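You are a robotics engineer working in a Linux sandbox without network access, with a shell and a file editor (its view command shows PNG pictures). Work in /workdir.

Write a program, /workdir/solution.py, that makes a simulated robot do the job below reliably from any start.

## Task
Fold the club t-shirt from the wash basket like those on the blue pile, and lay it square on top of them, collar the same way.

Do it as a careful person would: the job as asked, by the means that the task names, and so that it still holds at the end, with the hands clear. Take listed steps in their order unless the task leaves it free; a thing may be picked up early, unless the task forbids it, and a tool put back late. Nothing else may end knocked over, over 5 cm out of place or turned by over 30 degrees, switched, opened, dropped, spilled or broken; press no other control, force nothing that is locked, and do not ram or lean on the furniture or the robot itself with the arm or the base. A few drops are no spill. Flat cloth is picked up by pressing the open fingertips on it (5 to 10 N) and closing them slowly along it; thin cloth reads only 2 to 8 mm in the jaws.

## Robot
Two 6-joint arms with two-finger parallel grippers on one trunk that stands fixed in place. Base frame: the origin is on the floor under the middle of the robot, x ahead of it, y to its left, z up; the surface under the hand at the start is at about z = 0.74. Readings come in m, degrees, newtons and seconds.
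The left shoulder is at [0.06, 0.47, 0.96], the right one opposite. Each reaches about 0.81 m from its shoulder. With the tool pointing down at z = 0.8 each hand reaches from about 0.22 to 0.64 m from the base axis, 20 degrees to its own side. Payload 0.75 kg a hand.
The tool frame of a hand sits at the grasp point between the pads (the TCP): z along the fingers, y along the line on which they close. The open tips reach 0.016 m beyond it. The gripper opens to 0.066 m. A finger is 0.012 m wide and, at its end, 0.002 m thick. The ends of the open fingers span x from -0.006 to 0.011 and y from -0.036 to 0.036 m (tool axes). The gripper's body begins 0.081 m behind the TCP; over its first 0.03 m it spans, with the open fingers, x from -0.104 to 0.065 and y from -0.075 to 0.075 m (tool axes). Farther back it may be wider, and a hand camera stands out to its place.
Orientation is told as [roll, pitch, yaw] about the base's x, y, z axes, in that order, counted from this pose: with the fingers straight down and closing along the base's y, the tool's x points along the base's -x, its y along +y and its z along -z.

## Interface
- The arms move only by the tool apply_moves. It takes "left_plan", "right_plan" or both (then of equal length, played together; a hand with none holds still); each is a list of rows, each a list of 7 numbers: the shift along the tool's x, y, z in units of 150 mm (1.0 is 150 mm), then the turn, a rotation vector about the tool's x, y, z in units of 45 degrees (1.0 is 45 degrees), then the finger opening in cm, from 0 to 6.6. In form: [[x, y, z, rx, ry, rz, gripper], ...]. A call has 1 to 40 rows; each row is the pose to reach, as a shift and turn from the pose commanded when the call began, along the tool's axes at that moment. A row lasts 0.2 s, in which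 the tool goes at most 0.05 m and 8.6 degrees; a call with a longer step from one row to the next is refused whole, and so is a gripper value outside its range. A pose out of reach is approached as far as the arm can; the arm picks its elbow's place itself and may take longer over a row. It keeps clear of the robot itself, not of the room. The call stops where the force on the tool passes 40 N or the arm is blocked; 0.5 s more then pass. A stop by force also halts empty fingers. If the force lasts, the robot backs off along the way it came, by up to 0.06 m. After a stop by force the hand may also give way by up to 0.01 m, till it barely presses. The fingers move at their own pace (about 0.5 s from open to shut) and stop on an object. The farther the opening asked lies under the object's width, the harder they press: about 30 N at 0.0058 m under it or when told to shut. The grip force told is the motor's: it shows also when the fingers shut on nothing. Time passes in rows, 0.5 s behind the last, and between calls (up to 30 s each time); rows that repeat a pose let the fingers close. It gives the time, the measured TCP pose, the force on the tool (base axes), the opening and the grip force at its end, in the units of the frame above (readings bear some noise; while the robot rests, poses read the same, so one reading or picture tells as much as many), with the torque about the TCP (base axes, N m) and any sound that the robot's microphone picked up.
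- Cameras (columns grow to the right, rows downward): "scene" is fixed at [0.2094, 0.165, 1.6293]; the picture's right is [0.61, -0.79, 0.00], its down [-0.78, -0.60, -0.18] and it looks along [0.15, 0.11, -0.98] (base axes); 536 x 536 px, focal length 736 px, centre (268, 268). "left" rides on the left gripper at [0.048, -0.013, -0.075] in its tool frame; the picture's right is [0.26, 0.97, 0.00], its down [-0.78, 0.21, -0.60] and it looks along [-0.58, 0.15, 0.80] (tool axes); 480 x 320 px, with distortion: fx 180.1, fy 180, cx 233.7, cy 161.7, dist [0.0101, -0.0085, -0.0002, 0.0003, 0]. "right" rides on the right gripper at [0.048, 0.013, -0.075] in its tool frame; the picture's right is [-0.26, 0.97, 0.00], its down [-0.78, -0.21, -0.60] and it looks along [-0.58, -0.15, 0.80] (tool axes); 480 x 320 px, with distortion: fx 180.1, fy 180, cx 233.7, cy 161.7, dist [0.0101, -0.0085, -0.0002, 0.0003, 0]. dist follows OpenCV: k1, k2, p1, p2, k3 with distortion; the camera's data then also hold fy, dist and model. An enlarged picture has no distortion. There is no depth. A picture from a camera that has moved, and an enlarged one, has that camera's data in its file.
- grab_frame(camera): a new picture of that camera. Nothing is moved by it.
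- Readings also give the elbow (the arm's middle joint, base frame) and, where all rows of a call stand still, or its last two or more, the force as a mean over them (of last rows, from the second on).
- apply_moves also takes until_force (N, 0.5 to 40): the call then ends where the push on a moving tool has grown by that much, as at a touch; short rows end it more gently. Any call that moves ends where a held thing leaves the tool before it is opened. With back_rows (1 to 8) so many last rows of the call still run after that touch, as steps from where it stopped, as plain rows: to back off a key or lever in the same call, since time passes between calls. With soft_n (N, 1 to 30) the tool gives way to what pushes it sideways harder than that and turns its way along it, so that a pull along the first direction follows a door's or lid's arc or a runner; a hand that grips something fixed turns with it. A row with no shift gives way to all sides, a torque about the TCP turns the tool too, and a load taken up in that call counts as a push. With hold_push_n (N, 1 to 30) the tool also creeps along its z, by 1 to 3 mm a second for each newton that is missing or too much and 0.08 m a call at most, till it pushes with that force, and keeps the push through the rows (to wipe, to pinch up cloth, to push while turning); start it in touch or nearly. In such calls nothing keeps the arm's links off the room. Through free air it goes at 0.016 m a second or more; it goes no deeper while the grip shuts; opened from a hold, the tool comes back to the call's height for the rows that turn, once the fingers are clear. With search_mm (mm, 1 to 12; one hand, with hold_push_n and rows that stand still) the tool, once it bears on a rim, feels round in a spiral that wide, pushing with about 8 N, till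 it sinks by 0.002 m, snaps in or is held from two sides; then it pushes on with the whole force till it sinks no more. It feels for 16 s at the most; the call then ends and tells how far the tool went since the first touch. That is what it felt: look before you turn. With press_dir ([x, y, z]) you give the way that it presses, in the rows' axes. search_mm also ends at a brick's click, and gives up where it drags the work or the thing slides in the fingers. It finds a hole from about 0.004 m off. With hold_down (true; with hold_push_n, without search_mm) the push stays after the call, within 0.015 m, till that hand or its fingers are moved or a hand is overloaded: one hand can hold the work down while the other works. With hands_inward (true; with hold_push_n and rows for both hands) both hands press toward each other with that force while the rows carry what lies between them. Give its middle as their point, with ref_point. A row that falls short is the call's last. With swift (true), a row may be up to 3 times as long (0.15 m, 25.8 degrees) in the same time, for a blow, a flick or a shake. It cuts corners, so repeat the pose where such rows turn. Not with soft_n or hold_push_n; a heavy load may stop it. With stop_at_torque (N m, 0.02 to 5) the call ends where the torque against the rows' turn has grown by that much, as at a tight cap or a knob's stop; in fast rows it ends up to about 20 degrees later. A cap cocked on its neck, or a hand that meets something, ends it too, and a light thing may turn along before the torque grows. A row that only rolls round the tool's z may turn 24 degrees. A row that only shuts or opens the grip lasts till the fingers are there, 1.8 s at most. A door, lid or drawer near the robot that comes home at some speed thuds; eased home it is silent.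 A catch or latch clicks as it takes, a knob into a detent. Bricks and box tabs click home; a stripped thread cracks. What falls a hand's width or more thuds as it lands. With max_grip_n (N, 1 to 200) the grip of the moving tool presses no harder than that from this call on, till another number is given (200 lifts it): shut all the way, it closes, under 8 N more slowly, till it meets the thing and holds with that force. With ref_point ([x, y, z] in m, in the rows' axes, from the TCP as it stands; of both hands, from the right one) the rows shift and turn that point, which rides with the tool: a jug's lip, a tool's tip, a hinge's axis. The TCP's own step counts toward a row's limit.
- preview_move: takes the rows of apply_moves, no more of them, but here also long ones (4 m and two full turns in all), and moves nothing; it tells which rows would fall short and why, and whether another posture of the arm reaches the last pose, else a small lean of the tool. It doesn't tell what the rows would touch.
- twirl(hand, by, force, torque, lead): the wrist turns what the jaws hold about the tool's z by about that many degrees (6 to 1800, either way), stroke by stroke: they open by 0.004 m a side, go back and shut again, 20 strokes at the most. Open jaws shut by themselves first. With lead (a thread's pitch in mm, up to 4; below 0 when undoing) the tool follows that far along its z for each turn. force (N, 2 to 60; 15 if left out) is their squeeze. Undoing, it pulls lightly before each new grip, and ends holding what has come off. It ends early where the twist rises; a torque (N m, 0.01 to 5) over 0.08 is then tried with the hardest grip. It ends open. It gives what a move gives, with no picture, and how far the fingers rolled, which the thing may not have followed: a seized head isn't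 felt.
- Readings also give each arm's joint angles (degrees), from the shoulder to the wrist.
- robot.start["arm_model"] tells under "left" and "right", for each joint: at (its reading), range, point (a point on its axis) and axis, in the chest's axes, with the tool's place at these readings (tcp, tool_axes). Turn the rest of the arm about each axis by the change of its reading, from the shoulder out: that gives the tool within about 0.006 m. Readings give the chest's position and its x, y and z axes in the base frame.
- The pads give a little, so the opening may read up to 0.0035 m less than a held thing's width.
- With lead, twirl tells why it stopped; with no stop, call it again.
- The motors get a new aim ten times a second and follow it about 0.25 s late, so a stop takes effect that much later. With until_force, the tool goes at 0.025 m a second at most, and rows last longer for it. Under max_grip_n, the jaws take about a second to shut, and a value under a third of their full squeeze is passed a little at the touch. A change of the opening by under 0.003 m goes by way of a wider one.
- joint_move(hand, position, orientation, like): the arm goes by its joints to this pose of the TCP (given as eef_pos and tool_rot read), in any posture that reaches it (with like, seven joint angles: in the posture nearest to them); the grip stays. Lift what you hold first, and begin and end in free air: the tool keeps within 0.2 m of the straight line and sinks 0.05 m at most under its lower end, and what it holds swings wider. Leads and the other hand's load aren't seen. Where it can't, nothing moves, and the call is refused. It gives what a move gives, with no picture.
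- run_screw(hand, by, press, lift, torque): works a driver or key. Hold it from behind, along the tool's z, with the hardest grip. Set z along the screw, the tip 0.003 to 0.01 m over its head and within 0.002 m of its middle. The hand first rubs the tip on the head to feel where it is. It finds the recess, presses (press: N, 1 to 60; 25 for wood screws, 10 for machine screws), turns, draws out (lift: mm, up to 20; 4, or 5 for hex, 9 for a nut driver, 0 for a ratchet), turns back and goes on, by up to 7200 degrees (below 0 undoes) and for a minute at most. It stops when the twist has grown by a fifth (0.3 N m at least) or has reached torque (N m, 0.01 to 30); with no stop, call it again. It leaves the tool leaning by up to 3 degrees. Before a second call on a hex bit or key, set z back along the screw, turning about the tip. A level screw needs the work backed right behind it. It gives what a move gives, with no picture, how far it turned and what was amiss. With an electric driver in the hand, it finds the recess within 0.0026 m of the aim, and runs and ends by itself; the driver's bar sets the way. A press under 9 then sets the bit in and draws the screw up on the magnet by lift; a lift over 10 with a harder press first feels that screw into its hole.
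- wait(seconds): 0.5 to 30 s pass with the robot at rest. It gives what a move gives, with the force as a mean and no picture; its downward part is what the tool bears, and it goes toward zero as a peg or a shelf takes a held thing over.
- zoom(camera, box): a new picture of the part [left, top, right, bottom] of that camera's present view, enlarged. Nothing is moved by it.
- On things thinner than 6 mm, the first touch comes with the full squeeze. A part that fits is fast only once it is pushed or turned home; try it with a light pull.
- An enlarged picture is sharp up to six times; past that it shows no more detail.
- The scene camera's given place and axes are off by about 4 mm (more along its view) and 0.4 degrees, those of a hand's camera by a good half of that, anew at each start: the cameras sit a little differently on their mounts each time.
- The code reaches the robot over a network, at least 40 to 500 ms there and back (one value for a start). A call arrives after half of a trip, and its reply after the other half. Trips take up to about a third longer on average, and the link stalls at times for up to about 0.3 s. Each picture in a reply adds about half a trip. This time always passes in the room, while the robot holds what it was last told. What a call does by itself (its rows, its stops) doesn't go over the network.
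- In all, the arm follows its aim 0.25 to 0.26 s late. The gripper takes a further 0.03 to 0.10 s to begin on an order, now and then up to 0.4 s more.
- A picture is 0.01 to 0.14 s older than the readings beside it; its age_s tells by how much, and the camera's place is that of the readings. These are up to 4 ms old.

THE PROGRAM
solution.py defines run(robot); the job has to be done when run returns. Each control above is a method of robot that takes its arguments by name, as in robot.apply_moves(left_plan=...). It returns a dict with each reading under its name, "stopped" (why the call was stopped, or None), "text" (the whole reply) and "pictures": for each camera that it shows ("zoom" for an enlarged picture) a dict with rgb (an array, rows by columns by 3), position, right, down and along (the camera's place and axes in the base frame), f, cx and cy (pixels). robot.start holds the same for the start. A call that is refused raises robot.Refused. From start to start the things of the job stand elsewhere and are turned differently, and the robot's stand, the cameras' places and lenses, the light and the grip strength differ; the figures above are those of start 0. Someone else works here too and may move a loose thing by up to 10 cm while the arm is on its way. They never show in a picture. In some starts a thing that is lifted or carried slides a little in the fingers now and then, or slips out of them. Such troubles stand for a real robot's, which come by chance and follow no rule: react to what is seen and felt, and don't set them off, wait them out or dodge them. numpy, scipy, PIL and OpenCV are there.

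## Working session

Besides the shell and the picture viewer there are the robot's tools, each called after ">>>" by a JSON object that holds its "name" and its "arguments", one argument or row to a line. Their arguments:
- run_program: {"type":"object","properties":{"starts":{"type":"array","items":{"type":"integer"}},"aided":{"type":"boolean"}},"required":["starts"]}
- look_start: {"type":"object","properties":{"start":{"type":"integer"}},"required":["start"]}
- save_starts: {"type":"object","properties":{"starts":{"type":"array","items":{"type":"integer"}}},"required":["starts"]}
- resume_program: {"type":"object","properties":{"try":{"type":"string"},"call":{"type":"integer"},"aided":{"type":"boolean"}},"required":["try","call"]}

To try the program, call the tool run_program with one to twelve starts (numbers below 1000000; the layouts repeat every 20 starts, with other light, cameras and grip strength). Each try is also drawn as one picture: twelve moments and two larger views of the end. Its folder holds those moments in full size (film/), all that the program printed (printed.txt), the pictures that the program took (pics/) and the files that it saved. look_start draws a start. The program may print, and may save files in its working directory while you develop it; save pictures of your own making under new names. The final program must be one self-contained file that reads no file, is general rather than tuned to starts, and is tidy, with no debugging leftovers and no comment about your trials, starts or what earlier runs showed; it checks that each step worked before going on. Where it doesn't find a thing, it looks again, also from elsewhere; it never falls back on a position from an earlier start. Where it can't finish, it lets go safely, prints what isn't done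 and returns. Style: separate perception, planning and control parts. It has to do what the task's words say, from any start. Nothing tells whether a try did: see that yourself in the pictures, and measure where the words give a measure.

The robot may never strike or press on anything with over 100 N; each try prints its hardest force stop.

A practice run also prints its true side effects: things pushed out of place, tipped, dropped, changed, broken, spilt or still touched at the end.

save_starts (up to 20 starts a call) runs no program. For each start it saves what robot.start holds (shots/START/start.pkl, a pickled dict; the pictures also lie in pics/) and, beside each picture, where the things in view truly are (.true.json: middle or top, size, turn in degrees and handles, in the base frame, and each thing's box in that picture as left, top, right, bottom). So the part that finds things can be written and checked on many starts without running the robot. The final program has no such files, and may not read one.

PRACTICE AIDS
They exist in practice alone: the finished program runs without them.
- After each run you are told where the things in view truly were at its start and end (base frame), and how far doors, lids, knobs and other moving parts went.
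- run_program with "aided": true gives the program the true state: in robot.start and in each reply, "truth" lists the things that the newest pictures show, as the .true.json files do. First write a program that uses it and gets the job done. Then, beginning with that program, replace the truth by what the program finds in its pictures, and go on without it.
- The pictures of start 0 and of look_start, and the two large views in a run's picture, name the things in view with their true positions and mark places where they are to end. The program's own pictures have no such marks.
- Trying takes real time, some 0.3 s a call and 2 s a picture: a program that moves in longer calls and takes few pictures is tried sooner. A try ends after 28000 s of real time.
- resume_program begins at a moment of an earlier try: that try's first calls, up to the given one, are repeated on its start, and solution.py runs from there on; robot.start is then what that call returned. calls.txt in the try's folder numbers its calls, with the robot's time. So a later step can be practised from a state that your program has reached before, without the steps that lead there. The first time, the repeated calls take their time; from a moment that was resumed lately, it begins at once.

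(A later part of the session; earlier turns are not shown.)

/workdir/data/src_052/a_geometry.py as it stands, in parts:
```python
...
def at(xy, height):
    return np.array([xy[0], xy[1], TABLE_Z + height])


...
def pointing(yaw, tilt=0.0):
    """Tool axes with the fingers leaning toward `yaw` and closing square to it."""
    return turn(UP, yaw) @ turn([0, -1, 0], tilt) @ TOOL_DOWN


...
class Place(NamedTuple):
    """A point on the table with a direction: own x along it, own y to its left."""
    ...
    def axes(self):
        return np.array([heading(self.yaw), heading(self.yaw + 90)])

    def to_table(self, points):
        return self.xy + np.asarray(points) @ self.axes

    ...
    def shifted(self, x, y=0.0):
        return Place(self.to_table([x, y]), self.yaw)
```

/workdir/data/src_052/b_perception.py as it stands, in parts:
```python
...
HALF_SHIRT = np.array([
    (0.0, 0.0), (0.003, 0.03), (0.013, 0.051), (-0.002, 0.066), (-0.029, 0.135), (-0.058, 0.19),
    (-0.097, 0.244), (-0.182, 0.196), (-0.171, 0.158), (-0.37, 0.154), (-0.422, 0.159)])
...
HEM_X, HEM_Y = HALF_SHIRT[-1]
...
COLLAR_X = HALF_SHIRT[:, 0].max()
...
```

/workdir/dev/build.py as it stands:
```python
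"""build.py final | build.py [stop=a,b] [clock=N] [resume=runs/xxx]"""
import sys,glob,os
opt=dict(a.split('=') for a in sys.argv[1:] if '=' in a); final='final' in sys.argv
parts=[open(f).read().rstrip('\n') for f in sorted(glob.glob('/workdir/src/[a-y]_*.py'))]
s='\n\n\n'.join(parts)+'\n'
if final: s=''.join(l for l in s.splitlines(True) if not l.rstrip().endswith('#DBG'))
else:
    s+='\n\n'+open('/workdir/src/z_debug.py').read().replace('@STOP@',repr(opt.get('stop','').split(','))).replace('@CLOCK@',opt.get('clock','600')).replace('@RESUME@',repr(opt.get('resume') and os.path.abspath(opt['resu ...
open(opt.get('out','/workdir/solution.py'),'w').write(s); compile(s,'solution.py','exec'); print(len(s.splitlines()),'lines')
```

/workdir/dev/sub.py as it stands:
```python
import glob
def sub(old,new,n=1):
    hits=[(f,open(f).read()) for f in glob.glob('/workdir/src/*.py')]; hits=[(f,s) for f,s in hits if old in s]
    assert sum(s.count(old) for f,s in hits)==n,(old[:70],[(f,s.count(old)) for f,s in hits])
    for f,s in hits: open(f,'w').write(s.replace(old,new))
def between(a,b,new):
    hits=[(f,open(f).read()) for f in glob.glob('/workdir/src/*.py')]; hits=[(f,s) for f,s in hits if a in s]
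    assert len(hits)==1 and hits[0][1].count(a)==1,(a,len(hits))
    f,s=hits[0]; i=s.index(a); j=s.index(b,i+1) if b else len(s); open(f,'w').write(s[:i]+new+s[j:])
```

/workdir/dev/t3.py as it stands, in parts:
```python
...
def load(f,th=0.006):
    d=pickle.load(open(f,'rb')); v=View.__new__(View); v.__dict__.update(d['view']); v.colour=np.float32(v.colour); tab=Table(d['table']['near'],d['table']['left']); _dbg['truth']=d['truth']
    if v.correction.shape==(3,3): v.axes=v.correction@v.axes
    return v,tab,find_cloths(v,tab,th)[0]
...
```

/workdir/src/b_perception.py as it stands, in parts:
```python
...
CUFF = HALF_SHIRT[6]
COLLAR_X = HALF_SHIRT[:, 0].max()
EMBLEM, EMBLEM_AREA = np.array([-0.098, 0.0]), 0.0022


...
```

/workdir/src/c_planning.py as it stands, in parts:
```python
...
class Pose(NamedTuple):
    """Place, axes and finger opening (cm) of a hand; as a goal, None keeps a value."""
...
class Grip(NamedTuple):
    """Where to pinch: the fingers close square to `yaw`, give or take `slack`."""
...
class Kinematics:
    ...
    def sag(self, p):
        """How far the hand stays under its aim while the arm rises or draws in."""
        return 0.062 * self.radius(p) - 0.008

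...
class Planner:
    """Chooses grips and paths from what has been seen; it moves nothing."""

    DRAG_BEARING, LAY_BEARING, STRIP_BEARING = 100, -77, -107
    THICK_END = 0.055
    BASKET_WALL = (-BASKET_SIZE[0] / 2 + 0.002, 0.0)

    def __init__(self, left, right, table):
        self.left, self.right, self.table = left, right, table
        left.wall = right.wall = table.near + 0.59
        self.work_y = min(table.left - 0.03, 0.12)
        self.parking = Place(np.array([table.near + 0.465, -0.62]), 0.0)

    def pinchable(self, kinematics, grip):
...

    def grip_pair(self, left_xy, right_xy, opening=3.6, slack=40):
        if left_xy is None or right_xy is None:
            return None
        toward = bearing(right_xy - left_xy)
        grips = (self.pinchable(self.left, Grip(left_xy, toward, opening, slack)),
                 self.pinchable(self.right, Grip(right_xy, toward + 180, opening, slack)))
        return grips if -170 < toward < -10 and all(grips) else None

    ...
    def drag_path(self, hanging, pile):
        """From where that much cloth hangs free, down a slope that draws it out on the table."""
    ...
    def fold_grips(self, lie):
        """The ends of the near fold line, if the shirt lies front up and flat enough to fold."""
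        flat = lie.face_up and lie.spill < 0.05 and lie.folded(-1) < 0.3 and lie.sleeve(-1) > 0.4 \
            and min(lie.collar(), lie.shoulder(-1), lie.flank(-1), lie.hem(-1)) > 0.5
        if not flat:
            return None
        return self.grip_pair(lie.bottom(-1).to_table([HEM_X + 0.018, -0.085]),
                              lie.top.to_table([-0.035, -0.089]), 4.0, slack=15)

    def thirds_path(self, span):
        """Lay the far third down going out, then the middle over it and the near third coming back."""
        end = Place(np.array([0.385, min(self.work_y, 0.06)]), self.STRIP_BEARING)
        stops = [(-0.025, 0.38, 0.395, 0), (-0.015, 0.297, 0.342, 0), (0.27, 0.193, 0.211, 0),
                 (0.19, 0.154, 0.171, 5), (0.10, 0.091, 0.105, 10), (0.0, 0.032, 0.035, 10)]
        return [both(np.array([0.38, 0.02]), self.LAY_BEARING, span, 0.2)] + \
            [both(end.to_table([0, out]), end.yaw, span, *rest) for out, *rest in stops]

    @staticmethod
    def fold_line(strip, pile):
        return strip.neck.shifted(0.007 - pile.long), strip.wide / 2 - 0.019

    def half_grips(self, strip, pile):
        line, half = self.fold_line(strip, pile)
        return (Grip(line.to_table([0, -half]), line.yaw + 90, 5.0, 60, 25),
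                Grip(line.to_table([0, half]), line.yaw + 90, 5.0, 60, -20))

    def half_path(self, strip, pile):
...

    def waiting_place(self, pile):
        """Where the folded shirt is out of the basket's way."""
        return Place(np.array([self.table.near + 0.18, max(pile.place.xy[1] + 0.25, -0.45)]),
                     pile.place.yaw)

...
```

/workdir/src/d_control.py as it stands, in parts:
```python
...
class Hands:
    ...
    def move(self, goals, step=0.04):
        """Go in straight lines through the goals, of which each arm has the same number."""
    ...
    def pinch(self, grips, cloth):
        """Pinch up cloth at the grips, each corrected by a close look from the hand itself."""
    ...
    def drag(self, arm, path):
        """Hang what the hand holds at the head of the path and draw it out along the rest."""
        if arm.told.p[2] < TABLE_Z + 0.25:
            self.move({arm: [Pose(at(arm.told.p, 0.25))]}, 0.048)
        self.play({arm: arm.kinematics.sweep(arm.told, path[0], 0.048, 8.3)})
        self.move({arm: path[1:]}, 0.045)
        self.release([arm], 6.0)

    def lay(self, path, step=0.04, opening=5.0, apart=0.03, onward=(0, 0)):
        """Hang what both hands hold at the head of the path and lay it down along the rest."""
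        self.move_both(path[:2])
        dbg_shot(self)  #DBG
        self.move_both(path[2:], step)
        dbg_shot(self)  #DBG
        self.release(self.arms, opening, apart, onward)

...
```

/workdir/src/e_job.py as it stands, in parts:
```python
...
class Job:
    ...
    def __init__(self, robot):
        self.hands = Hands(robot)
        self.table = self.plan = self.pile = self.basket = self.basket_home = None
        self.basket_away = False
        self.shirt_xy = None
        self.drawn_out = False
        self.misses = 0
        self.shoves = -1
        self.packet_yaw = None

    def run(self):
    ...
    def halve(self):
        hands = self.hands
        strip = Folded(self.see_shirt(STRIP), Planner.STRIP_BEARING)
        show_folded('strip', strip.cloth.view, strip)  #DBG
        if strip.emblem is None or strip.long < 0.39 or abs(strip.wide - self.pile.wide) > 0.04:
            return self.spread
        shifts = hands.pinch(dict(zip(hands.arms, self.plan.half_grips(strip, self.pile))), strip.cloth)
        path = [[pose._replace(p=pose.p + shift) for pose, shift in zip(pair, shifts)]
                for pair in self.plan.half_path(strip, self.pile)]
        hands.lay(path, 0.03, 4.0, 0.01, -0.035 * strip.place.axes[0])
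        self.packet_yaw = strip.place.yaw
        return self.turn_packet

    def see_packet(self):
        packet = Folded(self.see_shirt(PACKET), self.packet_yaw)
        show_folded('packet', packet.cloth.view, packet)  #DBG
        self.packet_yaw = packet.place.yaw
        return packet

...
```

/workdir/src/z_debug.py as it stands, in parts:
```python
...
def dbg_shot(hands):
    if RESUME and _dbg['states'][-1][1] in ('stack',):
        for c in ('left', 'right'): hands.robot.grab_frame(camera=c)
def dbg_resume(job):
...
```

```bash
cd /workdir
cp -r src data/src_054 && cat > dev/e6.py <<'EOF'
from sub import *
sub("100, -77, -107","100, -77, -100")
sub("end = Place(np.array([0.385, min(self.work_y, 0.06)]), self.STRIP_BEARING)","end = Place(np.array([0.33, 0.0]), self.STRIP_BEARING)")
sub("table.near + 0.465, -0.62]","table.near + 0.465, -0.65]")
sub("opening=3.6, slack=40):","opening=3.6, slack=70):")
between("    @staticmethod\n    def fold_line(","    def waiting_place(",'''    def cross_fold(self, strip, pile):
        """Grips and path that raise a line across the strip and lay it down over the part below it.

        The hem is turned under first, so that the fold in half needs no lift that would open the sides.
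        """
        if strip.long > SHIRT_LENGTH - self.TUCK / 2:
            line = strip.place.shifted(self.TUCK - strip.long / 2)
            stops = [(0.015, 0.07, 1), (0.035, 0.115, 1), (-0.01, 0.094, 0.8),
                     (-0.05, 0.068, 0.5), (-0.085, 0.036, 0.3)]
        else:
            line = strip.neck.shifted(0.007 - pile.long)
            stops = [(0.0, 0.07, 1), (0.0, 0.122, 1), (-0.045, 0.112, 0.8),
                     (-0.09, 0.085, 0.5), (-0.12, 0.055, 0.3), (-0.135, 0.04, 0.3)]
        half, yaw = strip.wide / 2 - 0.019, line.yaw + 90

        def pose(kinematics, y, tilt, x, height, rising):
            xy = line.to_table([x, y])
            return Pose(at(xy, height + rising * kinematics.sag(xy)), pointing(yaw, tilt))

        grips = Grip(line.to_table([0, -half]), yaw, 5.0, 60, 25), Grip(line.to_table([0, half]), yaw, 5.0, 60, -20)
        return grips, [(pose(self.left, -half, 35, *stop), pose(self.right, half, -20, *stop)) for stop in stops]

''')
sub("    THICK_END = 0.055\n","    THICK_END, TUCK = 0.055, 0.092\n")
sub("COLLAR_X = HALF_SHIRT[:, 0].max()\n","COLLAR_X = HALF_SHIRT[:, 0].max()\nSHIRT_LENGTH = COLLAR_X - HEM_X\n")
between("        if strip.emblem is None or strip.long < 0.39","    def see_packet(",'''        if strip.emblem is None or strip.long < 0.3 or abs(strip.wide - self.pile.wide) > 0.04:
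            return self.spread
        grips, path = self.plan.cross_fold(strip, self.pile)
        shifts = hands.pinch(dict(zip(hands.arms, grips)), strip.cloth)
        path = [[pose._replace(p=pose.p + shift) for pose, shift in zip(pair, shifts)] for pair in path]
        hands.lay(path, 0.03, 4.0, 0.01, -0.035 * strip.place.axes[0])
        self.packet_yaw = strip.place.yaw
        return self.halve if strip.long > SHIRT_LENGTH - Planner.TUCK / 2 else self.turn_packet

''')
sub("[HEM_X + 0.018, -0.085]","[HEM_X + 0.018, -0.082]")
sub("[-0.035, -0.089]","[-0.035, -0.085]")
sub("""(-0.015, 0.297, 0.342, 0), (0.27, 0.193, 0.211, 0),
                 (0.19, 0.154, 0.171, 5), (0.10, 0.091, 0.105, 10)""","""(-0.015, 0.294, 0.338, 0), (0.265, 0.183, 0.199, 0),
                 (0.185, 0.146, 0.162, 5), (0.10, 0.089, 0.103, 10)""")
sub("""        self.drawn_out = False
        if move.name == 'drag':
            hands.drag(hands.right, plan.drag_path(0.5, self.pile))
            self.drawn_out = True
""","""        self.drawn_out = move.name == 'drag'
        if move.name == 'drag':
            hands.drag(hands.right, plan.drag_path(0.5, self.pile))
""")
sub("in ('stack',)","in ('stack', 'halve')")
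sub("for c in ('left', 'right'): hands.robot","for c in ('left', 'right', 'scene'): hands.robot")
EOF
cd dev && PYTHONPATH=. python3 e6.py && cd .. && cat > dev/at.py <<'EOF'
import sys,pickle,glob
d=glob.glob(f'/workdir/runs/{sys.argv[1]}*')[0]
calls=[(int(l.split()[0]),float(l.split()[1])) for l in open(d+'/calls.txt') if l.split()[0].isdigit()]
print(d,[(n,c,min(calls,key=lambda k:abs(k[1]-c))[0]) for c,n,*_ in pickle.load(open(d+'/states.pkl','rb'))])
EOF
python3 dev/at.py 054_start181; python3 dev/build.py resume=runs/054_start181
```

```text
/workdir/runs/054_start181 [('survey', 0, 1), ('park_basket', 4.5, 3), ('park_basket', 20.4, 11), ('park_basket', 36.9, 18), ('spread', 40.9, 19), ('spread', 60.5, 30), ('spread', 84.4, 43), ('spread', 107.2, 56), ('spread', 133.0, 70), ('halve', 162.3, 83), ('turn_packet', 186.9, 97), ('return_basket', 202.4, 106), ('return_basket', 220.9, 113), ('return_basket', 234.7, 120), ('launch', 237.4, 121), ('launch', 255.2, 135), ('stack', 260.0, 139), ('check', 278.0, 153)]
1644 lines
```

```bash
cd /workdir && wc -l src/*.py solution.py && head -20 solution.py
```

```text
    87 src/a_geometry.py
   617 src/b_perception.py
   348 src/c_planning.py
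   200 src/d_control.py
   291 src/e_job.py
    91 src/z_debug.py
  1644 solution.py
  3278 total
"""Fold the t-shirt from the wash basket and lay it on the pile.

The basket is slid aside and the shirt is drawn out, spread face up, folded in
thirds and in half with both hands, and dragged onto the pile; the basket goes
back to its place. The file has five parts: geometry, perception, planning,
control and the job itself.
"""
from typing import NamedTuple

import cv2
import numpy as np
from scipy import ndimage
from scipy.optimize import least_squares
from scipy.spatial import cKDTree
from scipy.spatial.transform import Rotation

# =============================================================================
# Geometry (metres and degrees; heights count from the table top)
# =============================================================================
```

```bash
cd /workdir && cat src/e_job.py
```

```text
# =============================================================================
# The job
# =============================================================================

FLAT, STRIP, PACKET, PILE, STACK = 0.006, 0.012, 0.02, 0.036, 0.064


class Job:
    """Each step looks first, acts on what it sees, and names the step that comes next."""

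    MOST_STEPS = 70

    def __init__(self, robot):
        self.hands = Hands(robot)
        self.table = self.plan = self.pile = self.basket = self.basket_home = None
        self.basket_away = False
        self.shirt_xy = None
        self.drawn_out = False
        self.misses = 0
        self.shoves = -1
        self.packet_yaw = None

    def run(self):
        step = self.survey
        step = dbg_resume(self) or step  #DBG
        for _ in range(self.MOST_STEPS):
            if dbg_step(self, step): return  #DBG
            try:
                step = step()
                self.misses = 0
            except Setback as setback:
                print(f'{step.__name__}: {setback}'[:100])
                log('SETBACK', setback)  #DBG
                self.misses += 1
                self.let_go()
            if step is None or self.misses > 8:
                break
        log('END', _dbg.get('clock'))  #DBG

    def let_go(self):
        """Put down whatever is still held, and lift the hands clear."""
        hands = self.hands
        for arm in hands.arms * 2:
            try:
                if arm.holding and arm.p[2] > TABLE_Z + 0.14:
                    low = at((0.4, self.plan.work_y - 0.1), 0.04)
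                    other = hands.left if arm is hands.right else hands.right
                    if not other.holding:
                        hands.travel({other: REST[other.hand]})
                    else:
                        low = at(arm.p, 0.04)
                    hands.move({arm: [Pose(low)]})
                if arm.p[2] <= TABLE_Z + 0.14:
                    hands.move({arm: [arm.raised(0.01)]})
                    hands.release([arm], max(arm.told.opening, 4.0))
            except Setback as setback:
                print(f'letting go: {setback}'[:100])

    # --- looking ---

    def look(self, xy=None):
        """A view from high up: of the middle of the table, or of its part about a point."""
        right = self.hands.right
        joints = OVERVIEW_JOINTS if xy is None else lookout_joints(right.kinematics, xy)
        self.hands.travel({self.hands.left: REST['left'], right: right.kinematics.pose(joints, OPEN)})
        return register(self.hands.view('right'), self.table, self.basket)

    def views(self, xy):
        """Views to search through, beginning with the best one for a point."""
        overview_first = xy is None or xy[1] > -0.33
        spots = [None, xy] if overview_first else [xy, None]
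        for spot in spots + [(0.5, y) for y in (-0.45, -0.75, -0.1)]:
            try:
                yield self.look(spot)
            except Setback as setback:
                print(f'looking: {setback}'[:100])

    def enlarged(self, view, xy):
        closer = self.hands.view('right', view.box_around(xy))
        closer.correct(view.correction)
        return closer

    def see_shirt(self, thickness):
        best = None
        for view in self.views(self.shirt_xy):
            for cloth in find_cloths(view, self.table, thickness, self.pile)[:1]:
                closer = self.enlarged(view, cloth.cells[::9])
                cloth = (find_cloths(closer, self.table, thickness, self.pile) + [cloth])[0]
                cloth.view = closer  #DBG
                if best is None or cloth.area > best.area:
                    best = cloth
                if cloth.hidden_edge < 0.12:
                    self.shirt_xy = cloth.centre
                    return cloth
        if best is None:
            raise Setback('the shirt is not in sight')
        return best

    def see_pile(self, thickness=PILE):
        """Measure the pile: the cloth with an emblem that lies nearest to where it is expected."""
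        expected = np.array([0.4, self.table.left - 0.95]) if self.pile is None else self.pile.place.xy

        def found(view):
            cloths = [cloth for cloth in find_cloths(view, self.table, thickness) if cloth.emblem is not None]
            cloth = min(cloths, key=lambda cloth: length(cloth.centre - expected), default=None)
            near = cloth and length(cloth.centre - expected) < (0.4 if self.pile is None else 0.2)
            return cloth if near and cloth.hidden_edge < 0.08 else None

        for view in self.views(expected):
            cloth = found(view)
            if cloth:
                closer = self.enlarged(view, cloth.cells[::9])
                pile = Folded(found(closer) or cloth, self.pile and self.pile.place.yaw)
                show_folded('pile' if thickness == PILE else 'top', closer, pile, self.pile)  #DBG
                return pile
        raise Setback('the pile is not in sight')

    def see_basket(self):
        for view in self.views(self.basket.xy):
            basket = find_basket(view, self.basket.xy, 0.22)
            show('basket', view, Patch.around(self.basket.xy, 0.32, 0.0025), None, [basket.to_table(basket_rim())] if basket else [], h=0.06)  #DBG
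            if basket:
                self.basket = basket
                return view
        raise Setback('the basket is not in sight')

    # --- the basket ---

    def slide_basket(self, goal):
        """Slide the basket by its near wall as far toward the goal as one hand can."""
        hands = self.hands
        hand, route = self.plan.basket_route(self.basket, goal)
        arm = getattr(hands, hand)
        wall = at(self.basket.to_table(Planner.BASKET_WALL), 0.042)
        axes = arm.kinematics.level(wall, self.basket.yaw + (90 if hand == 'right' else -90), 10)
        hands.hover({arm: Pose(wall, axes, 5.0)}, 0.06)
        if not self.basket_away:
            now = find_basket(hands.view('scene'), self.basket.xy) or self.basket
            if length(now.xy - self.basket.xy) > 0.012 or abs(now.yaw - self.basket.yaw) > 6:
                self.basket = self.basket_home = now
                raise Setback('the basket has been moved')
        lag = arm.lag
        hands.move({arm: [Pose(wall - lag), Pose(opening=SHUT)]}, 0.025)
        if not arm.holding:
            raise Setback("the basket's wall was missed")
        self.basket_away = True
        poses = [Pose(at(place.to_table(Planner.BASKET_WALL), 0.05) - lag,
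                      turn(UP, place.yaw - self.basket.yaw) @ axes) for place in [self.basket] + route]
        try:
            hands.move({arm: poses + [Pose(poses[-1].p - 0.008 * UP)]}, 0.035)
        finally:
            self.basket = Place(arm.p[:2], route[-1].yaw).shifted(-Planner.BASKET_WALL[0])
        hands.release([arm], 3.5)

    # --- the steps ---

    def survey(self):
        hands = self.hands
        lookout = lookout_joints(hands.right.kinematics, (0.5, -0.7))
        hands.travel({hands.left: REST['left'], hands.right: hands.right.kinematics.pose(lookout, OPEN)})
        view = hands.view('scene')
        self.table = find_table(view)
        self.plan = Planner(hands.left.kinematics, hands.right.kinematics, self.table)
        heaps = find_cloths(view, self.table, PILE)
        self.shirt_xy = heaps[0].centre if heaps else np.array([self.table.near + 0.25, self.table.left - 0.25])
        self.basket = find_basket(view, self.shirt_xy)
        if self.basket is None:
            self.basket = Place(self.shirt_xy, 0.0)
            self.see_basket()
        self.basket_home = self.basket
        self.pile = self.see_pile()
        log(self.table)  #DBG
        return self.park_basket

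    def park_basket(self):
        if self.basket_away or self.misses:
            self.see_basket()
        if not self.basket_away:
            self.basket_home = self.basket
        if length(self.basket.xy - self.plan.parking.xy) < 0.05:
            self.shirt_xy = self.basket.xy
            return self.spread
        self.slide_basket(self.plan.parking)
        return self.park_basket

    def take_out(self, cloth):
        """Grasp the top of the heap in the basket and draw it out over the table."""
        hands, arm = self.hands, self.hands.right
        xy = self.basket.to_table(np.clip(self.basket.to_own(cloth.centre), -0.05, 0.05))
        top = Pose(at(xy, 0.07), arm.kinematics.level(at(xy, 0.07), 0, 60), 6.0)
        hands.hover({arm: top}, 0.06)
        for deeper in (0, 0.02, 0.036):
            hands.move({arm: [Pose(top.p - deeper * UP, opening=6.0), Pose(opening=SHUT)]}, 0.025)
            if arm.holding:
                return hands.drag(arm, self.plan.drag_path(0.3, self.pile))
        raise Setback('the shirt in the basket was missed')

    def spread(self):
        """One move toward a shirt that lies flat, front up, with its hem to the left."""
        hands, plan = self.hands, self.plan
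        cloth = self.see_shirt(FLAT)
        self.shirt_xy = None
        if np.all(np.abs(self.basket.to_own(cloth.centre)) < BASKET_SIZE / 2):
            self.drawn_out = None
            self.take_out(cloth)
            return self.spread
        lie = read_lie(cloth)
        moves = plan.spreading_moves(lie, self.drawn_out)
        if not moves:
            raise OutOfReach('the shirt is out of reach')
        move = moves[self.misses // 2 % len(moves)]
        show_lie(self, lie, move)  #DBG
        hands.pinch(dict(zip(hands.arms[::-1], move.grips[::-1])), cloth)
        self.drawn_out = move.name == 'drag'
        if move.name == 'drag':
            hands.drag(hands.right, plan.drag_path(0.5, self.pile))
        elif move.name == 'fold':
            hands.lay(plan.thirds_path(hands.span + 0.012), 0.03, 4.0, 0.01)
            return self.halve
        else:
            hands.lay(plan.lay_path(move, hands.span))
        return self.spread

    def halve(self):
        hands = self.hands
        strip = Folded(self.see_shirt(STRIP), Planner.STRIP_BEARING)
        show_folded('strip', strip.cloth.view, strip)  #DBG
        if strip.emblem is None or strip.long < 0.3 or abs(strip.wide - self.pile.wide) > 0.04:
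            return self.spread
        grips, path = self.plan.cross_fold(strip, self.pile)
        shifts = hands.pinch(dict(zip(hands.arms, grips)), strip.cloth)
        path = [[pose._replace(p=pose.p + shift) for pose, shift in zip(pair, shifts)] for pair in path]
        hands.lay(path, 0.03, 4.0, 0.01, -0.035 * strip.place.axes[0])
        self.packet_yaw = strip.place.yaw
        return self.halve if strip.long > SHIRT_LENGTH - Planner.TUCK / 2 else self.turn_packet

    def see_packet(self):
        packet = Folded(self.see_shirt(PACKET), self.packet_yaw)
        show_folded('packet', packet.cloth.view, packet)  #DBG
        self.packet_yaw = packet.place.yaw
        return packet

    def shove(self, places):
        self.hands.shove(self.plan.shove_path(places))
        self.shirt_xy, self.packet_yaw = places[-1]

    def turn_packet(self):
        packet, goal = self.see_packet(), self.plan.waiting_place(self.pile)
        if packet.emblem is None:
            return self.spread
        self.shove([packet.place, Place(np.array([0.43, (packet.place.xy[1] + goal.xy[1]) / 2]),
                                        (packet.place.yaw + goal.yaw) / 2), goal])
        return self.return_basket

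    def return_basket(self):
        self.see_basket()
        if length(self.basket.xy - self.basket_home.xy) < 0.025 and abs(self.basket.yaw - self.basket_home.yaw) < 12:
            self.basket_away = False
            return self.launch
        self.slide_basket(self.basket_home)
        return self.return_basket

    def launch(self):
        """Slide the folded shirt up to the pile, in line with it."""
        self.pile = self.see_pile()
        packet = self.see_packet()
        goal = self.plan.launch_place(self.pile, packet)
        ahead, aside = goal.to_own(packet.place.xy)
        if max(abs(ahead) / 0.02, abs(aside) / 0.012, abs(packet.place.yaw - goal.yaw) / 4) < 1 + 0.5 * self.shoves:
            self.shoves = -1
            return self.stack
        self.shoves += 1
        corner = [Place(np.array([goal.xy[0], packet.place.xy[1]]), goal.yaw)] if abs(aside) > 0.1 else []
        self.shove([packet.place, *corner, goal])
        return self.launch

    def stack(self):
        hands, arm = self.hands, self.hands.right
        packet = self.see_packet()
        shift, = hands.pinch({arm: self.plan.stack_grip(packet)}, packet.cloth)
        path = self.plan.stack_path(packet, self.pile, arm.told.axes)
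        hands.move({arm: [pose._replace(p=pose.p + shift) for pose in path]})
        hands.release([arm], 5.5)
        return self.check

    def check(self):
        self.see_pile(STACK)


def run(robot):
    Job(robot).run()
```

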